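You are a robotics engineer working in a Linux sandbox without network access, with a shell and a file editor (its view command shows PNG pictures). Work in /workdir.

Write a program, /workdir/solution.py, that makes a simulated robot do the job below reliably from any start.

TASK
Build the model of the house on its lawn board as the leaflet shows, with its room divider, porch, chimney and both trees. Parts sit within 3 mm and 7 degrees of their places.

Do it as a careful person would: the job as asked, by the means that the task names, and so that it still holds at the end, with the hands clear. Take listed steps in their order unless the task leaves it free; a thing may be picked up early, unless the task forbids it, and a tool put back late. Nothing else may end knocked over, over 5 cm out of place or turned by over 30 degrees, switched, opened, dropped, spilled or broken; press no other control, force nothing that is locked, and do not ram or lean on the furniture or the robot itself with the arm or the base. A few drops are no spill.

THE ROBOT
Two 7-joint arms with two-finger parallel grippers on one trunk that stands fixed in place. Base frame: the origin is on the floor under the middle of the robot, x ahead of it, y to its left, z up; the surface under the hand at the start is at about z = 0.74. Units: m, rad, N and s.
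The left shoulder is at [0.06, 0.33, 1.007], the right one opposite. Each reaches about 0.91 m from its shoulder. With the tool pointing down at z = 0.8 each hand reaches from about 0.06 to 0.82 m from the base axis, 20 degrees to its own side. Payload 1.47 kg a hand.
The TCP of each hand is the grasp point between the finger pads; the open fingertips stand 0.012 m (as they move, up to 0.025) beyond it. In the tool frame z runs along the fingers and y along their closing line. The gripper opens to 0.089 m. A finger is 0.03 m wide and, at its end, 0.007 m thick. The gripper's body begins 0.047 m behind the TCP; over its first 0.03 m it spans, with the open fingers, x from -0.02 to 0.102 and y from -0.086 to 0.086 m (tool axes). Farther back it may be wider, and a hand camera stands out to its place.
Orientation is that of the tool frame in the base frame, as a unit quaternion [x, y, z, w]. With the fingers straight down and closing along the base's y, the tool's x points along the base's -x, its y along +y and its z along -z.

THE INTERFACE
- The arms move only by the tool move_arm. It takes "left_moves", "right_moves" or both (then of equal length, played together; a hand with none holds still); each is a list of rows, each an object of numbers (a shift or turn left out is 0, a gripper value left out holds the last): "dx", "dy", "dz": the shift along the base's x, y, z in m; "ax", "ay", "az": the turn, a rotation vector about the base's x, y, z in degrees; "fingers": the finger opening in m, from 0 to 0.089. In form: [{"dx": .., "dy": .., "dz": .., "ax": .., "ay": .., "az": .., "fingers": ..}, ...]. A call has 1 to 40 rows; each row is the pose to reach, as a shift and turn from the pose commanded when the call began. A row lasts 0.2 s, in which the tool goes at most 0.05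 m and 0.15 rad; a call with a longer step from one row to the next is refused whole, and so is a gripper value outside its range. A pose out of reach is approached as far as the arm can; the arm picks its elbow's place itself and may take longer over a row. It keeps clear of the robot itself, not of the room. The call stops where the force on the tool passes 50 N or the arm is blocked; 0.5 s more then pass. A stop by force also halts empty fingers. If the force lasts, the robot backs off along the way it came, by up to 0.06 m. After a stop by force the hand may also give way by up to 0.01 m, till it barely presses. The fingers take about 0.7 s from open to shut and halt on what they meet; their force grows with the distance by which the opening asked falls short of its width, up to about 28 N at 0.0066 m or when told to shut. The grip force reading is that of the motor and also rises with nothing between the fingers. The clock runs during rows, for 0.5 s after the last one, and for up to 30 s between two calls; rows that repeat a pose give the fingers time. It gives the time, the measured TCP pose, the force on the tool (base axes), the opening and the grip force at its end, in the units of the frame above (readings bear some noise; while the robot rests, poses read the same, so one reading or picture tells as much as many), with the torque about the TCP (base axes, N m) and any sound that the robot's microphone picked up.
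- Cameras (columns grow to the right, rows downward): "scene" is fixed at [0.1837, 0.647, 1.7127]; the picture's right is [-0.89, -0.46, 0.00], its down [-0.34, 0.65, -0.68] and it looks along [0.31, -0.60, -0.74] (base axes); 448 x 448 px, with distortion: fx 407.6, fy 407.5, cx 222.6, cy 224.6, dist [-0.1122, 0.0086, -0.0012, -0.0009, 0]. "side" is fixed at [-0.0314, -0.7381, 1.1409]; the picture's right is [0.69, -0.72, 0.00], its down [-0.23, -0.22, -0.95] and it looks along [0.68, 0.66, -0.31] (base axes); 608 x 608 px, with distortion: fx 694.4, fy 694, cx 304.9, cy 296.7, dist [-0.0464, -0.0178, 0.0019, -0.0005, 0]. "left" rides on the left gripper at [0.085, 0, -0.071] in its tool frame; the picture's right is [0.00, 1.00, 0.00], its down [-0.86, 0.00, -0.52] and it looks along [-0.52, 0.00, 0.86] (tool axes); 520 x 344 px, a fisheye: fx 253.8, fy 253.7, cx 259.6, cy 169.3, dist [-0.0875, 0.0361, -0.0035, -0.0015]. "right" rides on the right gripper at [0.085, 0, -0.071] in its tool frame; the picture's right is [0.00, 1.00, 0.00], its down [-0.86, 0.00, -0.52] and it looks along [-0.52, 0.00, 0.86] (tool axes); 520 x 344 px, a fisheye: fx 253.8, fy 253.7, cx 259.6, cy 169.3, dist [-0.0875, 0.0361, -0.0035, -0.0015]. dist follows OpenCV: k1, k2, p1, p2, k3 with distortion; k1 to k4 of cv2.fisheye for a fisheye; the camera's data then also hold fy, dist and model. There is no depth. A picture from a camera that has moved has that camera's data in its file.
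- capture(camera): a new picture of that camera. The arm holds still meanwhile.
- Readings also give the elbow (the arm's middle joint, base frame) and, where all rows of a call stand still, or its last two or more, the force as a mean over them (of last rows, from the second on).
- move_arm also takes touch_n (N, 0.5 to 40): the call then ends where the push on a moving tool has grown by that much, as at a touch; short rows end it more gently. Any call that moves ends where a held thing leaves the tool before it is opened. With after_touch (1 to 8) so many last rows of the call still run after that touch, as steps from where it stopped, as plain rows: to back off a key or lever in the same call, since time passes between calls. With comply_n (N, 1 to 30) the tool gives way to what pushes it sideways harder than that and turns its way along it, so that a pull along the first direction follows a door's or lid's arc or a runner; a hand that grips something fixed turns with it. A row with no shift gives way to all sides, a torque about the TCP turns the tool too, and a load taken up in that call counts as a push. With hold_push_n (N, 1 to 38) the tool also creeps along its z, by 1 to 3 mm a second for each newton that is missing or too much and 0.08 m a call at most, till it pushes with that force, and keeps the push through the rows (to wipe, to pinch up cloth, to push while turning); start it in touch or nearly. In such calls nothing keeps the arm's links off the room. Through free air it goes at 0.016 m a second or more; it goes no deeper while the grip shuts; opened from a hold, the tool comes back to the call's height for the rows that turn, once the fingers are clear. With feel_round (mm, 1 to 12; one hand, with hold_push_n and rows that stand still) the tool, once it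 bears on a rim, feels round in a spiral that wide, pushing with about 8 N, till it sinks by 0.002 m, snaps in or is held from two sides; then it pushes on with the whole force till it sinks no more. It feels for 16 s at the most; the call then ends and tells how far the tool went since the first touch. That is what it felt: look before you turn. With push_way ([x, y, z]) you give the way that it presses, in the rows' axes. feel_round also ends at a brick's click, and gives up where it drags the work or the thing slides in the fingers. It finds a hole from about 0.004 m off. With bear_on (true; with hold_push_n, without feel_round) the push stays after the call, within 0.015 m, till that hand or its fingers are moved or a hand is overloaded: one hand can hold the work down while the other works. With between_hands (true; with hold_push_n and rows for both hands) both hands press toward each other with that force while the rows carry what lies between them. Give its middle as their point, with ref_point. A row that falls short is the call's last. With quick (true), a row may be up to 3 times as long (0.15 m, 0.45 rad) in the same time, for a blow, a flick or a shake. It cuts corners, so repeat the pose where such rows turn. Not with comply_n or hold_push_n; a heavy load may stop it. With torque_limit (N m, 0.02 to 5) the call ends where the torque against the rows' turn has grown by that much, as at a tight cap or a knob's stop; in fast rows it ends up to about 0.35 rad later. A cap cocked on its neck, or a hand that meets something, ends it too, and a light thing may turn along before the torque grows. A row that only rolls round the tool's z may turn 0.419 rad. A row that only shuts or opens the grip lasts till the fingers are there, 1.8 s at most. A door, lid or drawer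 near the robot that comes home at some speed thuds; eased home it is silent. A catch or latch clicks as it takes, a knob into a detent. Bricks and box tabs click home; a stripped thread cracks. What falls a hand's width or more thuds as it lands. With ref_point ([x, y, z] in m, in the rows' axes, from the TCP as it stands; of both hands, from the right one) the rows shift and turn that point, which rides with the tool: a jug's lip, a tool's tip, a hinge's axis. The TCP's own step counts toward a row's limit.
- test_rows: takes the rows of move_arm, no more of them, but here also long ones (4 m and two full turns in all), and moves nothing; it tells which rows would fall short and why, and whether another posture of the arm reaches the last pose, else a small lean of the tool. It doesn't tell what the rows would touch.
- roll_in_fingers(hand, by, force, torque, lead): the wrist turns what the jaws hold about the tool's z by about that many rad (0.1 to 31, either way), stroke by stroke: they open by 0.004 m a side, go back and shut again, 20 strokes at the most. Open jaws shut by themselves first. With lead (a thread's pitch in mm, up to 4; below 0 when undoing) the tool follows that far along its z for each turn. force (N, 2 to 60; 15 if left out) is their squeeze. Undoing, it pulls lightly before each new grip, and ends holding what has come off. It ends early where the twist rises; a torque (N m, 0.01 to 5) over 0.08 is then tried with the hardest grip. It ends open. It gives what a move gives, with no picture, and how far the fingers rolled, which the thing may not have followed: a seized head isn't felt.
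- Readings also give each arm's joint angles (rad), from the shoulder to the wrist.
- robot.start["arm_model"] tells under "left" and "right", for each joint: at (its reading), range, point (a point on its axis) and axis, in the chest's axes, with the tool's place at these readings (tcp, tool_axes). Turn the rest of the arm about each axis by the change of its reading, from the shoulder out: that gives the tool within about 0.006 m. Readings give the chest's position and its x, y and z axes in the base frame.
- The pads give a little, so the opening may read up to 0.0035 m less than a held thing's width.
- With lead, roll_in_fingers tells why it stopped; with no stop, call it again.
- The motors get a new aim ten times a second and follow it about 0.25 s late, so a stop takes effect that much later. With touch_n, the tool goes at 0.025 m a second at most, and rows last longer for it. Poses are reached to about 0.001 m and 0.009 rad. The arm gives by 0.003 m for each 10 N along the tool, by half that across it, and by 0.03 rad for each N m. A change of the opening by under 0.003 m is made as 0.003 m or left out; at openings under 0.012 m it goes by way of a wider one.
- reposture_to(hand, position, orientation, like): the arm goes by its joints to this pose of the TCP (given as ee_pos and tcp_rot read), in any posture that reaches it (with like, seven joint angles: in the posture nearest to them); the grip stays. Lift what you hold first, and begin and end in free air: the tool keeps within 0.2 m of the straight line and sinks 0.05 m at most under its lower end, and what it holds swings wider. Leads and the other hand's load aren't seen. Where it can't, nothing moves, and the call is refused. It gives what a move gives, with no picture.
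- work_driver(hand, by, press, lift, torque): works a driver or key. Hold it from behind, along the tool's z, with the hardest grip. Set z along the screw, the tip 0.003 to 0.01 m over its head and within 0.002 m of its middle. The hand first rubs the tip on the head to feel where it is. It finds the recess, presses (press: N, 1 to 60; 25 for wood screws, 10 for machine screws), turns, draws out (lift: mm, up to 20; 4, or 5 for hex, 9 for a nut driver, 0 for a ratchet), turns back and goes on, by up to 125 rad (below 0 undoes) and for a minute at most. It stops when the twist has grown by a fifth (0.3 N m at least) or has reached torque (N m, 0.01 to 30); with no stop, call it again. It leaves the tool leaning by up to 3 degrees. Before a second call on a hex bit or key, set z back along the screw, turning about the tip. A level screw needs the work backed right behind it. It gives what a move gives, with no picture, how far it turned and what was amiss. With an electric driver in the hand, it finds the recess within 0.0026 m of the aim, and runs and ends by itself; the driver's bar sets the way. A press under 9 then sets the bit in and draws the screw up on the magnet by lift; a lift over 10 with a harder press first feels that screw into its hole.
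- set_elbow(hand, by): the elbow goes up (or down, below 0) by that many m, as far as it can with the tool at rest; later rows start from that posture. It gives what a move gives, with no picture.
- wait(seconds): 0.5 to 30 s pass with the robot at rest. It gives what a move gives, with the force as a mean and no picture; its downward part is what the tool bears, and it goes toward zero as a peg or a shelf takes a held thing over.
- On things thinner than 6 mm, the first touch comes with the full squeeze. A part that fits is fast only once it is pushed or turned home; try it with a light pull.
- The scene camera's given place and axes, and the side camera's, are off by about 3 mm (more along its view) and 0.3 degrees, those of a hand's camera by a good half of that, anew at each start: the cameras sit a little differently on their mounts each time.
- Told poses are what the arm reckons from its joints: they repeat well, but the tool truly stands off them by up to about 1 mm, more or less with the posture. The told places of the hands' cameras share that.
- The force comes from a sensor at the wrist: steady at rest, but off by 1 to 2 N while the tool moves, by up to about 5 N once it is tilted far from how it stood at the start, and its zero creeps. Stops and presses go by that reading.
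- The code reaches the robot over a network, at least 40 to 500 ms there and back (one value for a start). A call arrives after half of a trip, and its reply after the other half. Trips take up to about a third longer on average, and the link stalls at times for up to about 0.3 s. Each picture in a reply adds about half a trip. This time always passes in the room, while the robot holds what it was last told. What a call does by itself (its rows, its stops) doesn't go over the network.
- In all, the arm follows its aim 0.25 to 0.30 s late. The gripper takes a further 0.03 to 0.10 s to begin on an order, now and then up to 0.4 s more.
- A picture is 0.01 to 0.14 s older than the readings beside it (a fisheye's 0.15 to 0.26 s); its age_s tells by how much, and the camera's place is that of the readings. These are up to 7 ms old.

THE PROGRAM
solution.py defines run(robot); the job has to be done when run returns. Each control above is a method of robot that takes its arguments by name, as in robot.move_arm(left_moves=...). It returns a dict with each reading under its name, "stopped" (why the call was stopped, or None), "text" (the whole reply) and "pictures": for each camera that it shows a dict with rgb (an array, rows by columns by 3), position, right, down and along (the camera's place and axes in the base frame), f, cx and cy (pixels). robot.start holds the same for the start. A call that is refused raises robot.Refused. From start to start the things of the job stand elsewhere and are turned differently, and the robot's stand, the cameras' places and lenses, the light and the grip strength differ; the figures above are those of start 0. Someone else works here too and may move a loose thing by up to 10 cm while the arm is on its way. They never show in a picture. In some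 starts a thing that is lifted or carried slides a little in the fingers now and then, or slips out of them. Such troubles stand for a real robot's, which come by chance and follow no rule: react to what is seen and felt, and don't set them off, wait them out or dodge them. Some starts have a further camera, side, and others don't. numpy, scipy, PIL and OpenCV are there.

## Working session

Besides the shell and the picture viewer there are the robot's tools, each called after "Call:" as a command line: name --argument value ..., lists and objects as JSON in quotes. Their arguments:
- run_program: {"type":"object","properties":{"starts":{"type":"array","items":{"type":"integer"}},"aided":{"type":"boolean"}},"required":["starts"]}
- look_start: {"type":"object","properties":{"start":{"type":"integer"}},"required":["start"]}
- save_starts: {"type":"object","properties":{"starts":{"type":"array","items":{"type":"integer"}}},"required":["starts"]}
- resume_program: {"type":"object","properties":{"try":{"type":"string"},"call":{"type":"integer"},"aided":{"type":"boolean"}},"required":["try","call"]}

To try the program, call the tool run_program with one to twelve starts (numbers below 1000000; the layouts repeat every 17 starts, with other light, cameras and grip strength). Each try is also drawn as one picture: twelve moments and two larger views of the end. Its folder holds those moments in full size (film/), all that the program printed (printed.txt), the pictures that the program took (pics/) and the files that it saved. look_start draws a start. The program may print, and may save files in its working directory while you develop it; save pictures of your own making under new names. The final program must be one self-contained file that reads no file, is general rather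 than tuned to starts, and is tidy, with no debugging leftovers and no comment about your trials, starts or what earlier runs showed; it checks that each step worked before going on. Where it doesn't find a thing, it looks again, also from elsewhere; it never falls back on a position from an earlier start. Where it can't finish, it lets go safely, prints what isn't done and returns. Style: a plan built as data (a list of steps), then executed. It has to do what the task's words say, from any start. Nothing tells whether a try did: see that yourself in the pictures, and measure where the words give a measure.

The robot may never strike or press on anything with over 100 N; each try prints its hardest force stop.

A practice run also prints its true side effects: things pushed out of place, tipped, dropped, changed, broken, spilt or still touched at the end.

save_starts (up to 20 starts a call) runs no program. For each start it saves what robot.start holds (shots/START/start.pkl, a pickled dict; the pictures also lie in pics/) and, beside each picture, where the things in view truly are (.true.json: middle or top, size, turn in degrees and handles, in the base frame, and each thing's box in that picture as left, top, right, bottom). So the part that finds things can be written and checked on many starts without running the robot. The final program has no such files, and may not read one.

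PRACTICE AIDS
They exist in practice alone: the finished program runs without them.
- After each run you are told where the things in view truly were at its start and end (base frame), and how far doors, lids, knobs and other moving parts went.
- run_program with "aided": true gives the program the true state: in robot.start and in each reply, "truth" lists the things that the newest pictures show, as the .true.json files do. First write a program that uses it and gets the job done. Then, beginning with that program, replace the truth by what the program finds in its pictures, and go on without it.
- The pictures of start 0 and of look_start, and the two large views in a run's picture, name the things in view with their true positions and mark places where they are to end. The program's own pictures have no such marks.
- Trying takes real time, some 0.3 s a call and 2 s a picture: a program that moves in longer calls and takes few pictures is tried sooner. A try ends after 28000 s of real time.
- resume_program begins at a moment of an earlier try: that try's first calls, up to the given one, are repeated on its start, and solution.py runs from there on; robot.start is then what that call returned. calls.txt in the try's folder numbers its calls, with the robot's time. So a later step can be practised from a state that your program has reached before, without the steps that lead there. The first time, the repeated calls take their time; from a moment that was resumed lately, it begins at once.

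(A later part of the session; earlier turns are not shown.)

```bash
cd /workdir; cat src/3_* src/4_*
```

```text
# ---------------------------------------------------------------------------- the gripper

def finger_reach(opening):
    """How far the fingertips stand beyond the TCP."""
    return np.sqrt(0.055 ** 2 - (opening / 2 - 0.009) ** 2) - 0.0292


@lru_cache(maxsize=None)
def finger_shape(opening):
    """The two fingers in the tool's frame."""
    inner, tip = opening / 2 / MM + 0.2, finger_reach(opening) / MM - 2.5
    outline = [(-16, tip - 40), (16, tip - 40), (16, tip - 2.7), (13.3, tip), (-13.3, tip), (-16, tip - 2.7)]
    return Shape([solid for side in (-1, 1) for solid in (
        plate(outline, (side * inner, side * (inner + 5.9)), "black"),
        box((-8, 8), (side * (inner + 4), side * (inner + 12.7)), (tip - 40, tip - 8), "black"))])


def gripper_boxes(opening):
    """Boxes around the fingers, knuckles, body, camera and wrist: lower and upper corners."""
    inner, tip = opening / 2 / MM, finger_reach(opening) / MM
    boxes = []
    for half, ys, zs in ((15, (0, 7), (tip - 42, tip)), (10, (0, 14), (tip - 42, tip - 8)),
                         (18, (3, 20), (tip - 58, tip - 41)), (18, (3, 34), (-50, tip - 52)),
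                         (12, (3, 44), (-60, tip - 59))):
        for side in (-1, 1):
            low, high = sorted(side * (inner + y) for y in ys)
            boxes.append([(-half, low, zs[0]), (half, high, zs[1])])
    boxes += [[(-22, -58, -75), (22, 58, -46)], [(-38, -58, -140), (38, 58, -70)],
              [(66, -24, -98), (106, 24, -56)], [(30, -10, -135), (85, 10, -85)],
              [(-68, -24, -135), (-30, 24, -95)], [(-48, -48, -200), (48, 48, -135)],
              [(-85, -85, -310), (85, 85, -200)]]
    return np.array(boxes) * MM


@lru_cache(maxsize=None)
def gripper_shade(opening):
    """All of the gripper that can hide something from a camera, fingers apart."""
    boxes = gripper_boxes(opening)[4:-1] / MM
    return Shape([box(*zip(*corners), "black") for corners in boxes], spacing=20 * MM)


# ---------------------------------------------------------------------------- vision

COLOUR_TABLE = np.array(list(COLOURS.values()))
TABLE_COLOUR, BLACK, UNKNOWN = COLOUR_NAMES.index("table"), COLOUR_NAMES.index("black"), -1
COARSE = 2          # pixels to a cell of the colour maps
WORKSPACE = np.array([(0.2, -0.7), (0.95, 0.7)])        # the corners of where things are looked for


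class View:
    """One picture of a hand camera."""

    def __init__(self, picture, correction):
        axes = np.array([picture["right"], picture["down"], picture["along"]]).T
        self.frame = pose(picture["position"], Rotation.from_matrix(axes).as_matrix()) @ correction
        self.image = np.asarray(picture["rgb"], np.float32)
        self.focal = np.array([picture["f"], picture.get("fy", picture["f"])])
        self.centre = np.array([picture["cx"], picture["cy"]])
        self.distortion = np.append(np.asarray(picture["dist"])[::-1], 1)
        self.grey, self.table, self.grippers = None, None, []
        self._maps = None

    @property
    def origin(self):
        return self.frame[:3, 3]

    def project(self, points):
        local = (points - self.origin) @ self.frame[:3, :3]
        aside = np.hypot(local[..., 0], local[..., 1]) + 1e-12
        angle = np.minimum(np.arctan2(aside, local[..., 2]), 1.5)
        scale = angle * np.polyval(self.distortion, angle ** 2) / aside
        return local[..., :2] * scale[..., None] * self.focal + self.centre

    def rays(self, pixels):
        flat = (pixels - self.centre) / self.focal
        bent = np.linalg.norm(flat, axis=-1, keepdims=True)
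        angles = np.linspace(0, 1.5, 300)
        angle = np.interp(bent, angles * np.polyval(self.distortion, angles ** 2), angles)
        return np.concatenate([unit(flat) * np.sin(angle), np.cos(angle)], axis=-1) @ self.frame[:3, :3].T

    def shows(self, pixels, border=0):
        size = np.array(self.image.shape[1::-1]) - 1
        inside = np.all((pixels >= border) & (pixels <= size - border), axis=-1)
        return inside & (np.linalg.norm(pixels - self.centre, axis=-1) < 250 - border)

    def colours(self, pixels):
        maps = pixels.astype(np.float32)
        return cv2.remap(self.image, maps[..., 0], maps[..., 1], cv2.INTER_LINEAR,
                         borderMode=cv2.BORDER_REPLICATE)

    def tints(self, colours):
        logs = np.log(colours * (140 / self.grey) + 6) - np.log(146)
        return np.stack([logs[..., 0] - logs[..., 1], logs[..., 2] - logs[..., 1], logs.mean(axis=-1)], axis=-1)

    def likeness(self, colours, kinds):
        """How much colours look like those of the kit, from 0 to 1."""
        table = COLOUR_TABLE[kinds]
        misfit = np.sum(((self.tints(colours) - table[..., :3]) / table[..., 3:]) ** 2, axis=-1)
        return np.where(kinds == UNKNOWN, 0.5, 1 / (1 + (misfit / 9) ** 2))

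    def cast(self, rays, things):
        """Distance, colour and surface normal of what the model holds along these rays."""
        distance = np.where(rays[:, 2] < -0.05, (self.table - self.origin[2]) / np.minimum(rays[:, 2], -0.05), 9.0)
        colour = np.where(distance < 9, TABLE_COLOUR, UNKNOWN)
        normal = np.tile(Z, (len(rays), 1))
        for thing in dict.fromkeys((*things, *self.grippers)):
            towards = thing.middle - self.origin
            near = np.flatnonzero(towards @ towards - np.maximum(rays @ towards, 0) ** 2 < thing.shape.radius ** 2)
            if len(near):
                rotation = thing.frame[:3, :3]
                reach, kind, facing = thing.shape.cast(apply(inverse(thing.frame), self.origin), rays[near] @ rotation)
                first = reach < distance[near]
                near = near[first]
                distance[near], normal[near] = reach[first], facing[first] @ rotation.T
                colour[near] = kind[first]
        return distance, colour, normal

    def balance(self, things, widths, with_tint):
        """Adjusts grey, the table's colour in this picture, by those pixels that look as expected."""
        pixels = np.mgrid[10:self.image.shape[1]:12, 10:self.image.shape[0]:12].reshape(2, -1).T
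        rays = self.rays(pixels)
        distance, kinds, _ = self.cast(rays, things)
        usable = self.shows(pixels, 8) & (kinds != BLACK) & (distance < 0.6) \
            & (self.origin[0] + distance * rays[:, 0] > 0.42)
        colours = self.colours(pixels[None])[0][usable]
        for width in widths:
            misfit = self.tints(colours) - COLOUR_TABLE[kinds[usable], :3]
            alike = (np.abs(misfit[:, :2]).max(axis=1) < width) & (colours[:, 1] > 50)
            if alike.sum() > 20:
                red, blue, bright = np.median(misfit[alike], axis=0)
                self.grey = self.grey * np.exp(bright + with_tint * (np.array([red, 0, blue]) - (red + blue) / 3))

    def maps(self):
        """Rays of a coarse grid of pixels, and the likeness of each cell to each colour."""
        if self._maps is None:
            small = cv2.resize(self.image, None, fx=1 / COARSE, fy=1 / COARSE, interpolation=cv2.INTER_AREA)
            cells = np.stack(np.meshgrid(*map(np.arange, small.shape[1::-1])), axis=-1)
            pixels = (cells + 0.5) * COARSE - 0.5
            likeness = self.likeness(small[:, :, None], np.arange(len(COLOURS)))
            self._maps = self.rays(pixels), self.shows(pixels), likeness.astype(np.float32)
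        return self._maps


def find_edges(view, thing, things, reach):
    """Points on a thing's visible edges, their sideways directions in pixels per metre, how many
    pixels that way the picture has its edge, and how much each can be trusted."""
    shape = thing.shape
    sight = apply(inverse(thing.frame), view.origin) - shape.edge_points
    first, second = (np.sum(normals * sight, axis=1) > 0 for normals in shape.edge_normals)
    span = np.linalg.norm(np.cross(shape.edge_ways, sight), axis=1) / np.sum(sight ** 2, axis=1)
    spacing = 4 if shape.radius > 0.09 else 2
    keep = ((first != second) | (first & shape.edge_sharp)) & (shape.edge_rank * span * view.focal[0] > spacing)
    points, ways = apply(thing.frame, shape.edge_points[keep]), shape.edge_ways[keep] @ thing.frame[:3, :3].T
    keep = view.shows(view.project(points), 4)
    points, ways = points[keep], ways[keep]

    sight = points - view.origin
    distance = np.linalg.norm(sight, axis=1)
    aside = unit(np.cross(sight, ways))
    nudge = aside * (distance * 1.5 / view.focal[0])[:, None]
    hit = view.cast(unit(np.vstack([sight, sight - nudge, sight + nudge])), things)
    depth, kinds, normals = (np.split(values, 3) for values in hit)
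    differ = (kinds[1] != kinds[2]) | (np.sum(normals[1] * normals[2], axis=1) < 0.8) \
        | (np.abs(depth[1] - depth[2]) > 0.01)
    keep = (depth[0] > distance - 0.5 * MM) & differ & ((kinds[1] != BLACK) | (kinds[2] != BLACK))
    if not keep.any():
        return np.zeros((0, 3)), np.zeros((0, 3)), np.zeros(0), np.zeros(0), np.zeros(0, bool)
    points, ways, aside, before, after = (v[keep] for v in (points, ways, aside, kinds[1], kinds[2]))

    pixels = view.project(points)
    along = unit(view.project(points + 0.1 * MM * ways) - pixels)
    across = along[:, ::-1] * [1, -1]
    scale = np.sum((view.project(points + 0.1 * MM * aside) - pixels) * across, axis=1) / (0.1 * MM)
    across *= np.sign(scale)[:, None]
    steps = np.arange(-reach - 2.5, reach + 2.6, 0.5)
    lines = pixels[:, None] + steps[:, None] * across[:, None]
    colours = sum(view.colours(lines + k * along[:, None]) for k in (-1, 0, 1)) / 3
    change = np.linalg.norm(colours[:, 4:] - colours[:, :-4], axis=2)
    lower, middle, upper = change[:, 2:-4], change[:, 3:-3], change[:, 4:-2]
    likely = (view.likeness(colours[:, :-10], before[:, None]) + 0.1) \
        * (view.likeness(colours[:, 10:], after[:, None]) + 0.1)
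    worth = middle / (middle + 20) * np.sqrt(likely) * ((middle >= lower) & (middle > upper) & (middle > 5))
    best = np.arange(len(points)), np.argmax(worth / (1 + (steps[5:-5] / reach) ** 2), axis=1)
    finer = 0.25 * (lower - upper)[best] / np.minimum((lower + upper - 2 * middle)[best], -1e-6)
    offsets = steps[5:-5][best[1]] + np.clip(finer, -0.25, 0.25)
    return points, aside * np.abs(scale)[:, None], offsets, worth[best], before != after


class Freedom:
    """Things, or a camera, that may be off as one: by about shift (mm) and tilt (degrees)."""

    def __init__(self, members, shift, tilt, axes=np.eye(3), pivot=None):
        self.members, self.axes = members, axes
        self.pivot = members[0].middle if pivot is None else pivot
        self.spread = np.r_[np.ones(3) * MM * shift, np.ones(3) * np.radians(tilt)]

    def slopes(self, points, ways):
        return np.hstack([ways @ self.axes, np.cross(points - self.pivot, ways) @ self.axes])

    def moved(self, frame, change):
        return shifted(turned(frame, turn(self.axes @ change[3:]), self.pivot), self.axes @ change[:3])


def fit(freedoms, views, things, reaches=(8, 5, 3, 2, 2)):
    """Moves things and cameras until the model's edges lie on those in the pictures.

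    Gives, for each of the things, how many of its edge points were found and how many were sought.
    """
    starts = {member: member.frame for freedom in freedoms for member in freedom.members}
    movers = [member for member in starts if isinstance(member, Thing)]
    pairs, things = list(itertools.product(views, movers)), [*movers, *things]
    stiffness = np.diag(np.concatenate([freedom.spread for freedom in freedoms]) ** -2)
    change = np.zeros(len(stiffness))
    for reach in reaches:
        found = [find_edges(view, thing, things, reach) for view, thing in pairs]
        slopes = np.vstack([np.hstack([each.slopes(*edges[:2]) * ((thing in each.members) - (view in each.members))
                                       for each in freedoms]) for (view, thing), edges in zip(pairs, found)])
        offsets, worth, distinct = (np.concatenate([edges[k] for edges in found]) for k in (2, 3, 4))
        step = np.zeros(len(change))
        for width in np.geomspace(reach, max(0.7, reach / 4), 5):
            weights = worth / (1 + ((offsets - slopes @ step) / width) ** 2) ** 2
            step = np.linalg.solve(slopes.T @ (slopes * weights[:, None]) + stiffness,
                                   slopes.T @ (weights * offsets) - stiffness @ change)
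        change += step
        for member, frame in starts.items():
            for freedom, share in zip(freedoms, change.reshape(-1, 6)):
                frame = freedom.moved(frame, share) if member in freedom.members else frame
            member.frame = frame
    agree = distinct & (np.abs(offsets - slopes @ step) < 1.3) & (worth > 0.15)
    owners = np.repeat([movers.index(thing) for _, thing in pairs], [len(edges[0]) for edges in found])
    return {thing: np.array([agree[owners == k].sum(), distinct[owners == k].sum()]) for k, thing in enumerate(movers)}


def visible(view, points, things):
    sight = points - view.origin
    free = view.cast(unit(sight), things)[0] > np.linalg.norm(sight, axis=1) - 1.5 * MM
    return free & view.shows(view.project(points))


def colour_match(group, views, things, count=200):
    """The share of a group's visible surface that has the right colour, and its size in pixels."""
    right = size = 0
    for view, thing in itertools.product(views, group):
        shape, frame = thing.shape, thing.frame
        points, normals = apply(frame, shape.points[:count]), shape.normals[:count] @ frame[:3, :3].T
        sight = view.origin - points
        pixels = np.maximum(np.sum(sight * normals, axis=1), 0) / np.linalg.norm(sight, axis=1) ** 3 \
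            * shape.area / count * view.focal[0] ** 2 * visible(view, points, [*group, *things])
        right += pixels @ view.likeness(view.colours(view.project(points)[None])[0], shape.point_colours[:count])
        size += pixels.sum()
    return right / max(size, 1), size


class Evidence:
    """How much better a group of things would explain a picture than the rest of the model does."""

    def __init__(self, view, others):
        self.view = view
        rays, valid, likeness = view.maps()
        depth, colour, _ = view.cast(rays.reshape(-1, 3), others)
        self.depth, colour = depth.reshape(valid.shape), colour.reshape(valid.shape)
        explained = np.take_along_axis(likeness, colour[..., None], axis=2)
        self.gain = (likeness - np.maximum(explained, 0.35)) * (valid & (colour != BLACK))[..., None]

    def seeds(self, colour):
        """Origins and directions of the rays to the cells on the table that have this colour and are unexplained."""
        view = self.view
        cells = cv2.erode((self.gain[..., colour] > 0.3).astype(np.uint8), np.ones((2, 2), np.uint8))
        rays = view.maps()[0][cells > 0]
        rays = rays[rays[:, 2] < -0.3]
        spots = view.origin + rays * (view.table + 0.02 - view.origin[2]) / rays[:, 2:]
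        rays = rays[np.all((spots[:, :2] > WORKSPACE[0]) & (spots[:, :2] < WORKSPACE[1]), axis=1)]
        return np.hstack([np.tile(view.origin, (len(rays), 1)), rays])

    def score(self, points, normals, colours, areas):
        """The gain, in pixels, from surface points of several trial poses."""
        view = self.view
        sight = view.origin - points
        distance = np.linalg.norm(sight, axis=-1)
        cells = np.floor((view.project(points) + 0.5) / COARSE).astype(int)
        column, row = (np.clip(cells[..., k], 0, self.depth.shape[1 - k] - 1) for k in (0, 1))
        seen = (column == cells[..., 0]) & (row == cells[..., 1]) & (distance < self.depth[row, column] + 0.006)
        pixels = np.maximum(np.sum(sight * normals, axis=-1), 0) / distance ** 3 * areas * view.focal[0] ** 2
        return np.sum(self.gain[row, column, colours] * pixels * seen, axis=-1), np.sum(pixels * seen, axis=-1)


class Search:
    """Looks for a group of things by their colours, trying many poses of the first of them."""

    def __init__(self, group, views, things):
        self.random = np.random.default_rng(int(views[-1].image.sum()))
        self.evidence = [Evidence(view, [thing for thing in things if thing not in group]) for view in views]
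        self.places = [np.eye(4) if thing is group[0] else inverse(group[0].frame) @ thing.frame for thing in group]
        count = 150 if len(group) == 1 else 80
        parts = [(apply(place, shape.points[:count]), shape.normals[:count] @ place[:3, :3].T,
                  shape.point_colours[:count], np.full(count, shape.area / count))
                 for place, shape in zip(self.places, (thing.shape for thing in group))]
        self.points, self.normals, self.colours, self.areas = map(np.concatenate, zip(*parts))
        self.middle = group[0].shape.middle

    def rate(self, frames):
        """Gain and visible size, in pixels, at each of these poses."""
        rotations = np.swapaxes(frames[:, :3, :3], 1, 2)
        points, normals = self.points @ rotations + frames[:, None, :3, 3], self.normals @ rotations
        return np.sum([each.score(points, normals, self.colours, self.areas) for each in self.evidence], axis=0)

    def guesses(self, rests, count=4000):
        """Poses, turned and slid from resting ones, that cover a pixel of one of the group's main colours."""
        shares = np.bincount(self.colours, self.areas * (self.colours != COLOUR_NAMES.index("soil")))
        colours, found = np.flatnonzero(shares > 0.4 * shares.max()), [np.zeros((0, 4, 4))]
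        for colour in colours:
            seeds = np.vstack([each.seeds(colour) for each in self.evidence])
            if len(seeds):
                seeds, frames, points = (self.random.choice(each, count // len(colours))
                                         for each in (seeds, rests, self.points[self.colours == colour]))
                frames[:, :3, :3] = turn(self.random.uniform(0, 2 * np.pi, (len(frames), 1)) * Z) @ frames[:, :3, :3]
                points = np.einsum("nij,nj->ni", frames[:, :3, :3], points)
                reach = (points[:, 2] + frames[:, 2, 3] - seeds[:, 2]) / seeds[:, 5]
                frames[:, :2, 3] = (seeds[:, :3] + reach[:, None] * seeds[:, 3:] - points)[:, :2]
                found.append(frames)
        return np.concatenate(found)

    def improve(self, frames, shift, tilt, axes=np.eye(3), keep=8, rounds=7, tries=30):
        """Lets the best few unlike poses climb by ever smaller random steps; best first."""
        frames = frames[np.argsort(-self.rate(frames)[0])]
        best = []
        for frame in frames[:300]:
            if len(best) < keep and all(np.abs((frame - other)[:3] * [1, 1, 1, 20]).max() > 0.4 for other in best):
                best.append(frame)
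        best = np.array(best)
        for size in np.geomspace(1, 0.12, rounds):
            steps = self.random.normal(size=(len(best) * tries, 6)) * np.r_[np.array(shift) * MM, np.radians(tilt)] * size
            steps[::tries] = 0
            trials = np.repeat(best, tries, axis=0)
            middles = trials[:, :3, :3] @ self.middle + trials[:, :3, 3] + steps[:, :3] @ axes.T
            trials[:, :3, :3] = turn(steps[:, 3:] @ axes.T) @ trials[:, :3, :3]
            trials[:, :3, 3] = middles - trials[:, :3, :3] @ self.middle
            gains = self.rate(trials)[0].reshape(len(best), tries)
            best = trials.reshape(len(best), tries, 4, 4)[np.arange(len(best)), gains.argmax(axis=1)]
        return best[np.argsort(-gains.max(axis=1))]


# ---------------------------------------------------------------------------- the arms

DOWN = np.diag([-1.0, 1.0, -1.0])
WIDE_OPEN = 0.089
HAND_LENGTH, WRIST_OFFSET, ARM_LENGTH = 0.247, 0.076, 0.649


class Arm:
    """The joints of one arm, and the poses that it can reach."""

    def __init__(self, start, side):
        model = start["arm_model"][side]
        chest = pose(start["chest position"], np.transpose(start["chest axes"]))
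        self.zero = np.array(model["at"])
        self.limits = np.transpose(model["range"]) + [[0.2], [-0.2]]
        self.limits[0, [3, 5]] = 0.55, 0.3      # the elbow and the wrist stay a little bent
        self.points = apply(chest, np.array(model["point"]))
        self.axes = unit(np.array(model["axis"]) @ chest[:3, :3].T)
        self.tool = chest @ pose(model["tcp"], np.transpose(model["tool_axes"]))
        self.shoulder = self.points[0]

    def stretch(self, tools):
        """How far the arm must be stretched for these poses of the tool; at 1 it is straight."""
        along = tools[..., :3, 2]
        way = self.shoulder - tools[..., :3, 3] + HAND_LENGTH * along
        height = np.sum(way * along, axis=-1)
        aside = np.linalg.norm(way - height[..., None] * along, axis=-1)
        return np.hypot(height, aside - WRIST_OFFSET) / ARM_LENGTH

    def roll(self, tools):
        """Roughly the angle of the last joint: zero when the camera is on the far side of the hand."""
        outward = tools[..., :3, 3] - HAND_LENGTH * tools[..., :3, 2] - self.shoulder
        sideways = np.cross(Z, outward)
        return np.arctan2(np.sum(tools[..., :3, 0] * sideways, axis=-1), -np.sum(tools[..., :3, 1] * sideways, axis=-1))

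    def forward(self, joints):
        frame, points, axes = np.eye(4), [], []
        for point, axis, rotation in zip(self.points, self.axes, turn(self.axes * (joints - self.zero)[:, None])):
            points.append(apply(frame, point))
            axes.append(frame[:3, :3] @ axis)
            frame = frame @ pose(point - rotation @ point, rotation)
        return frame @ self.tool, np.array(points), np.array(axes)

    def follow(self, path, joints):
        """The joint angles at the end of a path, with the elbow kept as it is; None if it is out of reach."""
        for goal in path:
            for _ in range(25):
                tool, points, axes = self.forward(joints)
                error = np.r_[goal[:3, 3] - tool[:3, 3], 0.3 * turn_vector(goal[:3, :3] @ tool[:3, :3].T)]
                if np.linalg.norm(error) < MM:
                    break
                slopes = np.vstack([np.cross(axes, tool[:3, 3] - points).T, 0.3 * axes.T]) * (np.arange(7) != 2)
                step = slopes.T @ np.linalg.solve(slopes @ slopes.T + 1e-4 * np.eye(6), error)
                joints = np.clip(joints + step * min(1, 0.4 / np.abs(step).max()), *self.limits)
            else:
                return None
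        return joints

    def posture(self, goal):
        """Joint angles with the elbow up that reach a pose, or None."""
        outward = goal[:3, 3] - HAND_LENGTH * goal[:3, 2] - self.shoulder
        heading, mirror = np.arctan2(outward[1], outward[0]), self.axes[0, 2]
        return self.follow([goal], np.array([heading * mirror, 0.4, 0, 1.5, 0, 1.2, -self.roll(goal) * mirror]))


class Hand:
    """Moves one gripper and knows where it is."""

    def __init__(self, robot, side):
        self.robot, self.side, self.arm = robot, side, Arm(robot.start, side)
        self.outward = np.sign(self.arm.shoulder[1])
        self.tool = Thing("tool", None)
        self.read(robot.start)
        self.mount = inverse(self.frame) @ View(robot.start["pictures"][side], np.eye(4)).frame
        self.correction, self.grey, self.pinch = np.eye(4), np.full(3, 140.0), None

    @property
    def frame(self):
        return self.tool.frame

    def read(self, reply):
        rotation = Rotation.from_quat(reply[f"{self.side}_tcp_rot"]).as_matrix()
        self.tool.frame = pose(reply[f"{self.side}_ee_pos"], rotation)
        self.width, self.joints = reply[f"{self.side}_grip_width"], np.array(reply[f"{self.side}_joint angles"])

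    def rows(self, path, **extra):
        rows, twist = [], np.zeros(3)
        for frame in path:
            shift = frame[:3, 3] - self.frame[:3, 3]
            short = np.degrees(turn_vector(frame[:3, :3] @ self.frame[:3, :3].T))
            twist = min(short, short - 360 * unit(short), key=lambda way: np.linalg.norm(way - twist))
            rows.append(dict(zip(("dx", "dy", "dz", "ax", "ay", "az"), np.r_[shift, twist].tolist()), **extra))
        return {f"{self.side}_moves": rows}

    def can_follow(self, path):
        return "short" not in self.robot.test_rows(**self.rows(path))["text"]

    def move(self, *corners, step=0.035, touch=None, **extra):
        """Goes through these poses in straight lines; tells whether it got there without a touch."""
        path = trace([self.frame, *corners], step) + [corners[-1]]
        for part in np.array_split(path, (len(path) + 19) // 20):
            reply = self.robot.move_arm(**self.rows(part, **extra), **({"touch_n": touch} if touch else {}))
            self.read(reply)
            if reply["stopped"] and touch and "as much as was asked" in reply["stopped"]:
                return False
            if reply["stopped"] or "out of reach" in reply["text"]:
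                raise Trouble(f"the {self.side} hand was stopped: {reply['stopped'] or 'out of reach'}")
        if not touch and gap(self.frame, corners[-1])[0] > 0.003:       # the arm had given way to a push before
            self.read(self.robot.move_arm(**self.rows(trace([self.frame, corners[-1]], 0.01))))
        return True

    def shift(self, way, **options):
        return self.move(shifted(self.frame, way), **options)

    def grip(self, opening):
        self.read(self.robot.move_arm(**self.rows([self.frame] * 2, fingers=float(opening))))

    def reposture(self, goal, joints):
        try:
            self.read(self.robot.reposture_to(hand=self.side, position=goal[:3, 3].tolist(), like=joints.tolist(),
                                              orientation=Rotation.from_matrix(goal[:3, :3]).as_quat().tolist()))
        except self.robot.Refused as refusal:
            raise Trouble(f"the {self.side} arm can't change its posture: {refusal}")

    def outline(self):
        """The fingers and the rest of the gripper as things."""
        opening = round(self.width, 3)
        return [Thing("fingers", finger_shape(opening), self.frame), Thing("body", gripper_shade(opening), self.frame)]

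    def look(self):
        view = View(self.robot.capture(camera=self.side)["pictures"][self.side], self.correction)
        self.tool.frame = view.frame @ inverse(self.mount @ self.correction)
        view.grey = self.grey
        return view

    def calibrate(self, views):
        """Finds how the camera really sits, from where the open fingers appear in its pictures."""
        errors = []
        for view in views:
            told = view.frame
            fingers = Thing("fingers", finger_shape(round(self.width, 4)), told @ inverse(self.mount))
            others, view.grippers = view.grippers, []
            fit([Freedom([view], 3, 0.15, pivot=view.origin), Freedom([fingers], 0.01, 0.01)], [view], [],
                reaches=(10, 6, 4, 2, 2))
            error, view.frame, view.grippers = inverse(told) @ view.frame, told, others
            errors.append(np.r_[error[:3, 3], turn_vector(error[:3, :3])])
        error = np.median(errors, axis=0)
        self.correction, self.grey = pose(error[:3], turn(error[3:])), np.median([view.grey for view in views], axis=0)
        for view in views:
            view.frame = view.frame @ self.correction
```

```bash
cd /workdir; cat src/5_*
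```

```text
# ---------------------------------------------------------------------------- the table

LEVEL = np.array([1, 1, 0.3]), np.array([0.15, 0.15, 1])      # how freely a resting thing shifts and turns
# Shifts (mm) and turns (degrees) to try when a part in the fingers, or in a socket, is not seen as expected.
SLIDES = [(x, 0, z, 0, angle, 0) for x, z, angle in
          ((6, 0, 0), (-6, 0, 0), (0, 6, 0), (0, -6, 0), (0, 12, 0), (0, 0, 8), (0, 0, -8), (0, 0, 16), (0, 0, -16))]
LEANS = [(0, 0, 4, 0, 0, 0), (0, 0, 8, 0, 0, 0), (0, 0, 0, 6, 0, 0), (0, 0, 0, -6, 0, 0), (0, 0, 0, 0, 6, 0), (0, 0, 0, 0, -6, 0)]


class Scene:
    """What is believed to be on the table, kept up to date from pictures."""

    def __init__(self):
        self.table = 0.74
        self.stands = {name: Thing(name, SHAPES[name]) for name in ("board", "rack", "holder")}
        self.parts = [Thing(name, SHAPES[name], place, self.stands[stand])
                      for stand, stock in STOCK.items() for name, place in stock]
        self.parts += [Thing(name, SHAPES[name]) for name in ("roof", "canopy", "maple", "fir")]
        self.everything = [*self.stands.values(), *self.parts]

    @property
    def known(self):
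        return [thing for thing in self.everything if (thing.base or thing).local is not None]

    @property
    def loose(self):
        """The things that rest on the table by themselves, found or not."""
        return [thing for thing in self.everything if thing.base is None]

    def group(self, root):
        return [root, *(part for part in self.parts if part.base is root)]

    def cloud(self, without=()):
        return np.vstack([apply(thing.frame, thing.shape.cloud) for thing in self.known if thing not in without])

    def measure(self, root, views):
        """Fits a loose thing to the pictures; if it does not match them then, it is put back."""
        before, group = root.frame, self.group(root)
        freedom = Freedom(group, 4 * LEVEL[0], 3 * LEVEL[1]) if root.name in self.stands else Freedom(group, [4, 4, 2], 3)
        found, sought = sum(fit([freedom], views, self.known).values())
        share = colour_match(group, views, self.known)[0]
        if sought >= 12 and found > 0.5 * sought and share > (0.2 if found > 0.8 * sought else 0.45):
            return True
        root.frame = before
        return False

    def track(self, part, base, views, settled=False):
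        """Fits a part that is held or stands in a socket, with the stand under it; gives the share of edges found.

        A settled part keeps nearly its pose, and any part its place in the fingers, unless another fits clearly better.
        """
        if part.base.name == "tool":
            tool, tilt = part.base.frame, 1.5 if part.name in ROUND else 0.5
            spreads, axes, pivot, jumps = ([1.5, 0.3, 1.5], [tilt, 1.5, tilt]), tool[:3, :3], apply(tool, 0.012 * Z), SLIDES
        else:
            spreads, axes, pivot, jumps = (1, 2), part.frame[:3, :3], part.frame[:3, 3], LEANS
        tight, usual, loose = (Freedom([part], *np.multiply(scale, spreads), axes, pivot) for scale in (0.1, 1, 2))
        others = [Freedom([view], 1.5, 0.3, pivot=view.origin) for view in views[1:]]
        if base:
            others.append(Freedom([each for each in self.group(base) if each is not part], 2 * LEVEL[0], LEVEL[1]))

        def agreement(freedoms, **options):
            found, sought = fit(freedoms, views, self.known, **options)[part]
            return found / (sought + 5)

        before = part.frame
        trials = [(agreement([tight, *others], reaches=(6, 4, 2, 2)), part.frame)]
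        trials.append((agreement([usual]) - (0.15 if settled else -0.05), part.frame))
        for jump in np.array(jumps) if max(trials[0][0], trials[1][0]) < 0.6 else ():
            part.frame = loose.moved(before, np.r_[jump[:3] * MM, np.radians(jump[3:])])
            trials.append((agreement([loose]) - 0.33, part.frame))
        self.trials = trials
        share, part.frame = max(trials, key=lambda trial: trial[0])
        return share

    def rests(self, root):
        """The poses, over the origin, in which a loose thing may be found."""
        if root.name in self.stands:
            return np.array([root.resting(np.eye(3), self.table)])
        rotations = [np.eye(3), *(about(*way) for way in LYING.get(root.name, [(X, 90), (X, -90)]))]
        return np.array([root.resting(rotation, self.table + height * MM) for rotation in rotations for height in (0, 10, 20)])

    def search(self, root, views):
        """Looks for a loose thing anywhere in these pictures."""
        before, group = root.local, self.group(root)
        root.frame = np.eye(4)
        search = Search(group, views, self.known)
        frames = search.guesses(self.rests(root))
        if len(frames):
            frames = search.improve(frames, (12, 12, 0), (0, 0, 12))
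            trials = list(frames[:2])
            if root.name not in self.stands:
                trials += list(search.improve(frames, (6, 6, 6), (10, 10, 10))[:2])
            for root.frame in trials:
                if self.measure(root, views):
                    if root.name == "roof":
                        self.turn_roof(root, views)
                    return True
        root.local = before
        return False

    def turn_roof(self, roof, views):
        """Turns the model of the roof so that its chimney hole is on the dark patch."""
        votes = 0
        for view, side in itertools.product(views, (1, -1)):
            points = np.array([(end * (50 + x), side * (28 + y), RIDGE + 5.6 - PITCH * (28 + y))
                               for end in (side, -side) for x in (-4, 0, 4) for y in (-4, 0, 4)])
            points = apply(roof.frame, points * MM)
            if visible(view, points, self.known).all():
                hole, slates = np.split(np.log(view.colours(view.project(points)[None])[0] + 6), 2)
                votes += side * abs(hole.mean() - slates.mean())
        if votes < 0:
            roof.frame = roof.frame @ socket(0, 0, 180, 0)

    def locate(self, root, views):
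        """Finds a loose thing in these pictures, first of all where it was seen last."""
        return (root.local is not None and self.measure(root, views)) or self.search(root, views)

    def review(self, view):
        """Notices loose things that someone has moved, and finds them again if they are in view."""
        for root in self.loose:
            if root.local is not None:
                share, size = colour_match(self.group(root), [view], self.known)
                if share < 0.55 and size > 300:
                    self.locate(root, [view])
```

```bash
cd /workdir; cat src/6_*
```

```text
# ---------------------------------------------------------------------------- planning

FLYING_HEIGHT = 0.26    # over the table, where an arm may change its posture
STAND_OFF = 0.045       # from a grasp, where the hand takes its last look

# Where a pinched point may lie on the pads (aside of their middle, short of their tips; mm), and at what cost.
ON_POINT = {(0, 12): 0, (0, 7): 0.6, (5, 7): 0.8, (5, 4.5): 1.6, (10, 3.5): 2.5}
ON_RIM = {(0, 12): 0, (0, 7): 0.3, (0, 4): 0.6, (0, 1): 1, (0, -2): 1.6, (0, -5): 2.5}
ON_SHEET = {(0, 7): 0, (0, 3): 0.3, (0, 1.5): 0.8, (7, 1.5): 1.3, (12, 1.5): 2}


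@dataclass(eq=False)
class Pinch:
    """A way to hold a part, in its own frame and in millimetres."""
    across: float           # its width between the pads
    points: list            # the middles between the pads
    pads: dict
    sweep: int = 50         # degrees by which the hand may lean either way round the closing line
    closing: tuple = (0, 1, 0)
    side: tuple = (0, 0, 1)     # from where the hand comes

    @property
    def width(self):
        return self.across * MM

    @property
    def opening(self):
        return min(self.width + (0.014 if self.across > 20 else 0.011), WIDE_OPEN)

    @cached_property
    def grasps(self):
        """Poses of the tool in the part's frame, and how much worse each holds it than the best."""
        axes = np.array([np.cross(self.closing, self.side), self.closing, self.side]).T
        pads = {(way * aside, depth): cost for (aside, depth), cost in self.pads.items() for way in (1, -1)}
        holds, costs = [], []
        for point, angle, (aside, depth), flip in itertools.product(
                self.points, range(-self.sweep, self.sweep + 1, 10), pads, (0, 180)):
            rotation = axes @ about(Y, angle) @ about(Z, flip) @ DOWN
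            pad = np.array([aside * MM, 0, finger_reach(self.width) - depth * MM])
            holds.append(pose(np.array(point) * MM - rotation @ pad, rotation))
            costs.append(pads[aside, depth] + (np.hypot(*point[:2]) / 50) ** 2)
        return np.array(holds), np.array(costs)


def by_rim(xs, z, across=8, sweep=50):
    return Pinch(across, [(x, 0, z) for x in xs], ON_RIM, sweep)


def by_height(xs, height):
    return Pinch(height, [(x, 0, height / 2) for x in xs], ON_SHEET, 0, (0, 0, 1), (0, 1, 0))


# The first pinch of a part suits its seat; the others are for picking it up where that one can't.
PINCHES = {
    "divider": [by_rim((0, -28, 28), 58), by_height((0, -18, 18), 68)],
    "door": [by_rim((0,), 41, sweep=90), Pinch(24, [(0, 0, 41), (0, 0, 30)], ON_SHEET, 100, (1, 0, 0))],
    "doorway wall": [by_rim((0, -28, 28, -56, 56), 65), by_height((-43, 43), 75)],
    "window wall": [by_rim((0, -28, 28, -56, 56), 65), by_height((0, -25, 25, -45, 45), 75)],
    "gable": [Pinch(8, [(0, 0, 95), (-28, 0, 80), (28, 0, 80)], ON_RIM),
              Pinch(80, [(0, 0, -8.5)], {(0, 3): 0, (0, 1.5): 0.5}, 0, (1, 0, 0), (0, 1, 0))],
    "column": [Pinch(10, [(0, 0, 44)], ON_POINT, 100)],
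    "canopy": [Pinch(80, [(0, 0, 5)], ON_SHEET), Pinch(46, [(0, y, 5) for y in (0, -20, 20)], ON_SHEET, 50, (1, 0, 0))],
    "roof": [by_rim((0, -25, 25, -50, 50), 57, 9.6)],
    "chimney": [Pinch(22, [(0, 0, 133)], ON_POINT, 100), Pinch(17.7, [(0, 0, z) for z in (105, 70, 35)], ON_POINT, 130)],
    "maple": [Pinch(38, [(0, 0, 44)], ON_POINT, 100)],
    "fir": [Pinch(34, [(0, 0, 31)], ON_POINT, 100)],
}


def backed(tool, distance):
    return shifted(tool, -distance * tool[:3, 2])


class Envelope:
    """The room that the gripper needs at some opening, and to shut from there to some width."""

    def __init__(self, opening, fingers=1.5 * MM, body=4 * MM, width=None):
        self.boxes = gripper_boxes(opening)
        self.boxes += np.where(np.arange(len(self.boxes)) < 4, fingers, body)[:, None, None] * [[-1], [1]]
        self.boxes[:2, 1, 2] = finger_reach(width) + 0.5 * MM if width else self.boxes[:2, 1, 2]
        corners = np.vstack([list(itertools.product(*box.T)) for box in self.boxes])
        self.corners = corners[ConvexHull(corners).vertices]

    def extent(self, tools, axis):
        """The corners' coordinates along an axis of the base."""
        return tools[..., axis, :3] @ self.corners.T + tools[..., axis, 3:]

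    def hits(self, tool, cloud):
        points = apply(inverse(tool), cloud)
        points = points[np.all((points > self.corners.min(axis=0)) & (points < self.corners.max(axis=0)), axis=1)]
        return any(np.all((points > low) & (points < high), axis=1).any() for low, high in self.boxes)


def touches(shape, frame, cloud, margin):
    points = apply(inverse(frame), cloud)
    points = points[np.all((points > shape.hull.min(axis=0) - margin) & (points < shape.hull.max(axis=0) + margin), axis=1)]
    return bool(len(points)) and shape.depth(points).min() < margin


@dataclass
class Transfer:
    """A way for one hand to move a part."""
    hand: Hand
    pinch: Pinch
    start: np.ndarray       # the part's pose before
    goal: np.ndarray        # and after
    hold: np.ndarray        # the tool's pose in the part's frame
    joints: np.ndarray      # the posture in which the hand arrives over the part
    descent: list           # the tool's poses from there to its stand-off
    route: list             # and from over the start to over the goal


class Planner:
    """Chooses hands, grasps and paths that keep clear of what is in the scene."""

    def __init__(self, scene, hands):
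        self.scene, self.hands, self.tried = scene, hands, []

    def ascent(self, hand, tool):
        """Poses from this one up to the flying height, drawing in as far as the arm needs to."""
        path, top = [tool], self.scene.table + FLYING_HEIGHT
        limit = max(0.96, hand.arm.stretch(tool))
        while path[-1][2, 3] < top - MM:
            tool = shifted(tool, Z * min(0.04, top - tool[2, 3]))
            while hand.arm.stretch(tool) > limit:
                tool = shifted(tool, 0.005 * unit((hand.arm.shoulder - tool[:3, 3]) * [1, 1, 0]))
            path.append(tool)
        return path

    def strain(self, tools, envelope, farthest):
        """How awkward poses of the tool are for each hand; infinite where they can't be had."""
        tilt = np.degrees(np.arccos(np.clip(-tools[..., 2, 2], -1, 1)))
        heights = envelope.extent(tools, 2) - self.scene.table
        room = np.all((heights > 0) & (envelope.extent(tools, 0) < farthest + 0.15 * heights), axis=-1)
        costs = []
        for hand in self.hands:
            stretch = hand.arm.stretch(tools)
            cost = (tilt / 35) ** 2 + (np.maximum(stretch - 0.9, 0) / 0.05) ** 2 + 0.5 * stretch \
                + np.maximum(np.abs(hand.arm.roll(tools)) - 2.3, 0) * 2
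            costs.append(np.where(room & (stretch < 0.985), cost, np.inf))
        return np.array(costs)

    def options(self, part, pinch, frames):
        """The part's poses that look like these, the tool's poses for each grasp of them, and their strain."""
        alike = (np.asarray(frames)[:, None] @ part.symmetries()).reshape(-1, 4, 4)
        tools = alike @ pinch.grasps[0][:, None]
        board = self.scene.stands["board"]
        farthest = max(apply(thing.frame, thing.shape.hull)[:, 0].max() for thing in (board, part)) + 0.055
        return alike, tools, self.strain(tools, Envelope(pinch.opening, 0.5 * MM, width=pinch.width), farthest)

    def effort(self, part, frame):
        """The least strain with which a part can be held at some pose."""
        pinch = PINCHES[part.name][0]
        return np.min(self.options(part, pinch, [frame])[2].min(axis=(0, 2)) + pinch.grasps[1])

    def is_covered(self, part, ignoring=()):
        """Whether something loose lies on a part."""
        strays = self.scene.cloud(without=(part, *ignoring, *(each for each in self.scene.parts if each.base)))
        return any(touches(part.shape, shifted(part.frame, Z * lift * MM), strays, MM) for lift in (12, 24, 36))

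    def transfers(self, part, starts, goals, ignoring=()):
        """Ways to move a part from one of some poses to one of some others, the easiest first."""
        if len(starts) and len(goals) and not (np.array_equal(starts[0], part.frame) and self.is_covered(part, ignoring)):
            cloud = self.scene.cloud(without=(part, *ignoring))
            for pinch in PINCHES[part.name]:
                yield from self.transfers_by(pinch, part, starts, goals, cloud)

    def transfers_by(self, pinch, part, starts, goals, cloud):
        holds, penalties = pinch.grasps
        penalties = np.array([penalties + sum(0.5 * (np.abs(holds - hold)[:, 2].max(axis=1) < 0.003)
                                              for *whose, hold in self.tried if whose == [part, hand])
                              for hand in self.hands])
        shut, spread = Envelope(pinch.width + 1.5 * MM, 0, 2 * MM), Envelope(pinch.opening, width=pinch.width)
        frames, tools, costs = zip(*(self.options(part, pinch, each) for each in (starts, goals)))

        @lru_cache(maxsize=None)
        def is_free(end, grasp, index):
            tool = tools[end][grasp, index]
            return not any(spread.hits(each, cloud) for each in (tool, backed(tool, STAND_OFF / 2), backed(tool, STAND_OFF),
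                                                                 shifted(tool, 0.02 * Z), shifted(tool, 0.05 * Z)))

        for _ in range(4000):
            totals = costs[0].min(axis=2) + costs[1].min(axis=2) + penalties
            side, grasp = np.unravel_index(totals.argmin(), totals.shape)
            if totals[side, grasp] == np.inf:
                return
            hand, (first, second) = self.hands[side], (cost[side, grasp] for cost in costs)
            rolls = [hand.arm.roll(each[grasp]) for each in tools]
            pairs = first[:, None] + second + 0.15 * np.abs(rolls[0][:, None] - rolls[1])
            i, j = np.unravel_index(pairs.argmin(), pairs.shape)
            pick, place = tools[0][grasp, i], tools[1][grasp, j]
            if shut.hits(holds[grasp], part.shape.cloud):
                penalties[:, grasp] = np.inf
            elif not is_free(1, grasp, j) or hand.arm.posture(place) is None:
                second[j] = np.inf
            elif not is_free(0, grasp, i) or not (arrival := self.arrival(hand, pick, spread, cloud)):
                first[i] = np.inf
            else:
                second[j] = np.inf
                route = self.route(hand, part.shape, holds[grasp], pick, place, arrival[0], pinch.opening, cloud)
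                if route:
                    start = frames[0][i - i % len(part.symmetries())]
                    hold = inverse(start) @ pick
                    yield Transfer(hand, pinch, start, place @ inverse(hold), hold, *arrival[1:], route)

    def arrival(self, hand, pick, envelope, cloud):
        """The posture at a grasp, that at the flying height over it, and the way down to the stand-off."""
        path = self.ascent(hand, backed(pick, STAND_OFF))
        low = hand.arm.posture(pick)
        high = None if low is None else hand.arm.follow(path, low)
        if high is not None and not any(envelope.hits(tool, cloud) for tool in path):
            return low, high, path[::-1]

    def route(self, hand, shape, hold, pick, place, joints, opening, cloud):
        """The lowest free way over from one grasp pose to another that the arm can follow, or None."""
        change = Rotation.from_matrix(place[:3, :3] @ pick[:3, :3].T)
        spin = (2 * np.arctan2(*change.as_quat()[2:]) + np.pi) % (2 * np.pi) - np.pi
        lean = turn_vector(turn(-spin * Z) @ change.as_matrix())
        envelope, inward = Envelope(opening, 0.01, 0.01), unit((hand.arm.shoulder - pick[:3, 3]) * [1, 1, 0])
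        for spin, bow in itertools.product((spin, spin - 2 * np.pi * np.sign(spin)), (0, 0.08)):
            count = 2 + int(max(gap(pick, place)[0] / 0.03, (abs(spin) + np.linalg.norm(lean)) / 0.13))
            path = np.array([pose(between(pick, place, share)[:3, 3] + bow * np.sin(np.pi * share) * inward,
                                  turn(share * spin * Z) @ turn(share * lean) @ pick[:3, :3])
                             for share in np.linspace(0, 1, count)])
            path[:, 2, 3] += 0.03
            for tool in path:
                while envelope.hits(tool, cloud) or touches(shape, tool @ inverse(hold), cloud, 0.015) \
                        or min(envelope.extent(tool, 2).min(), apply(tool @ inverse(hold), shape.hull)[:, 2].min()) \
                        < self.scene.table + 0.015:
                    tool[2, 3] += 0.01
            steps = np.abs(np.arange(count)[:, None] - np.arange(count))
            path[:, 2, 3] = np.max(path[:, 2, 3] - 0.012 * np.maximum(steps - 1, 0), axis=1)
            if hand.arm.stretch(path).max() < 0.99 and hand.arm.follow([*path, place], joints) is not None:
                return list(path)

    def onward(self, hand, part, goal):
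        """The way for a part that is in the hand already."""
        hold = inverse(part.local)
        return self.route(hand, part.shape, hold, hand.frame, goal @ hold, hand.joints, hand.width,
                          self.scene.cloud(without=[part]))

    def spots(self, part, area, reserved):
        """Free places on the table for a part, as it lies now but turned anyhow; the best first."""
        cell = 0.005
        taken = np.vstack([self.scene.cloud(without=[part]), *reserved])[:, :2]
        free = np.ones(((area[1] - area[0]) / cell + 1).astype(int), np.uint8)
        cells = ((taken - area[0]) / cell).astype(int)
        free[tuple(cells[np.all((cells >= 0) & (cells < free.shape), axis=1)].T)] = 0
        room = cv2.distanceTransform(free, cv2.DIST_L2, 3) * cell
        rests = self.scene.rests(part)[::3]
        rest = rests[np.argmax(rests[:, 2, 2] * part.frame[2, 2] + np.linalg.norm(rests[:, 2, :2], axis=1)
                               * np.linalg.norm(part.frame[2, :2]))]
        found = []
        for degrees in range(0, 360, 30):
            frame = turned(rest, about(Z, degrees), np.zeros(3))
            outline = apply(frame, part.shape.cloud[::len(part.shape.cloud) // 80])[:, :2]
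            places = np.mgrid[area[0, 0]:area[1, 0]:0.02, area[0, 1]:area[1, 1]:0.02].reshape(2, -1).T
            places = places[np.all((places + outline.min(axis=0) > area[0]) & (places + outline.max(axis=0) < area[1]), axis=1)]
            cells = ((places[:, None] + outline - area[0]) / cell).astype(int)
            clear = room[cells[..., 0], cells[..., 1]].min(axis=1)
            worth = np.minimum(clear, 0.05) - 0.05 * np.linalg.norm(places - part.middle[:2], axis=1)
            found += [(worth[k], shifted(frame, np.r_[places[k], 0])) for k in np.argsort(-worth)[:90:6] if clear[k] > 0.02]
        return [frame for _, frame in sorted(found, key=lambda pair: -pair[0])]

    def lookout(self, hand, point):
        """A pose of the tool from which its camera watches a point from the side, and the posture there."""
        for degrees, distance in itertools.product((70, 50, 90), (0.23, 0.27)):
            rotation = about(Z, -hand.outward * degrees)
            tool = pose(np.r_[point[:2], self.scene.table + 0.235] - distance * rotation[:, 0],
                        rotation @ about(Y, -25) @ DOWN)
            joints = hand.arm.posture(tool)
            if joints is not None:
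                yield tool, joints
```

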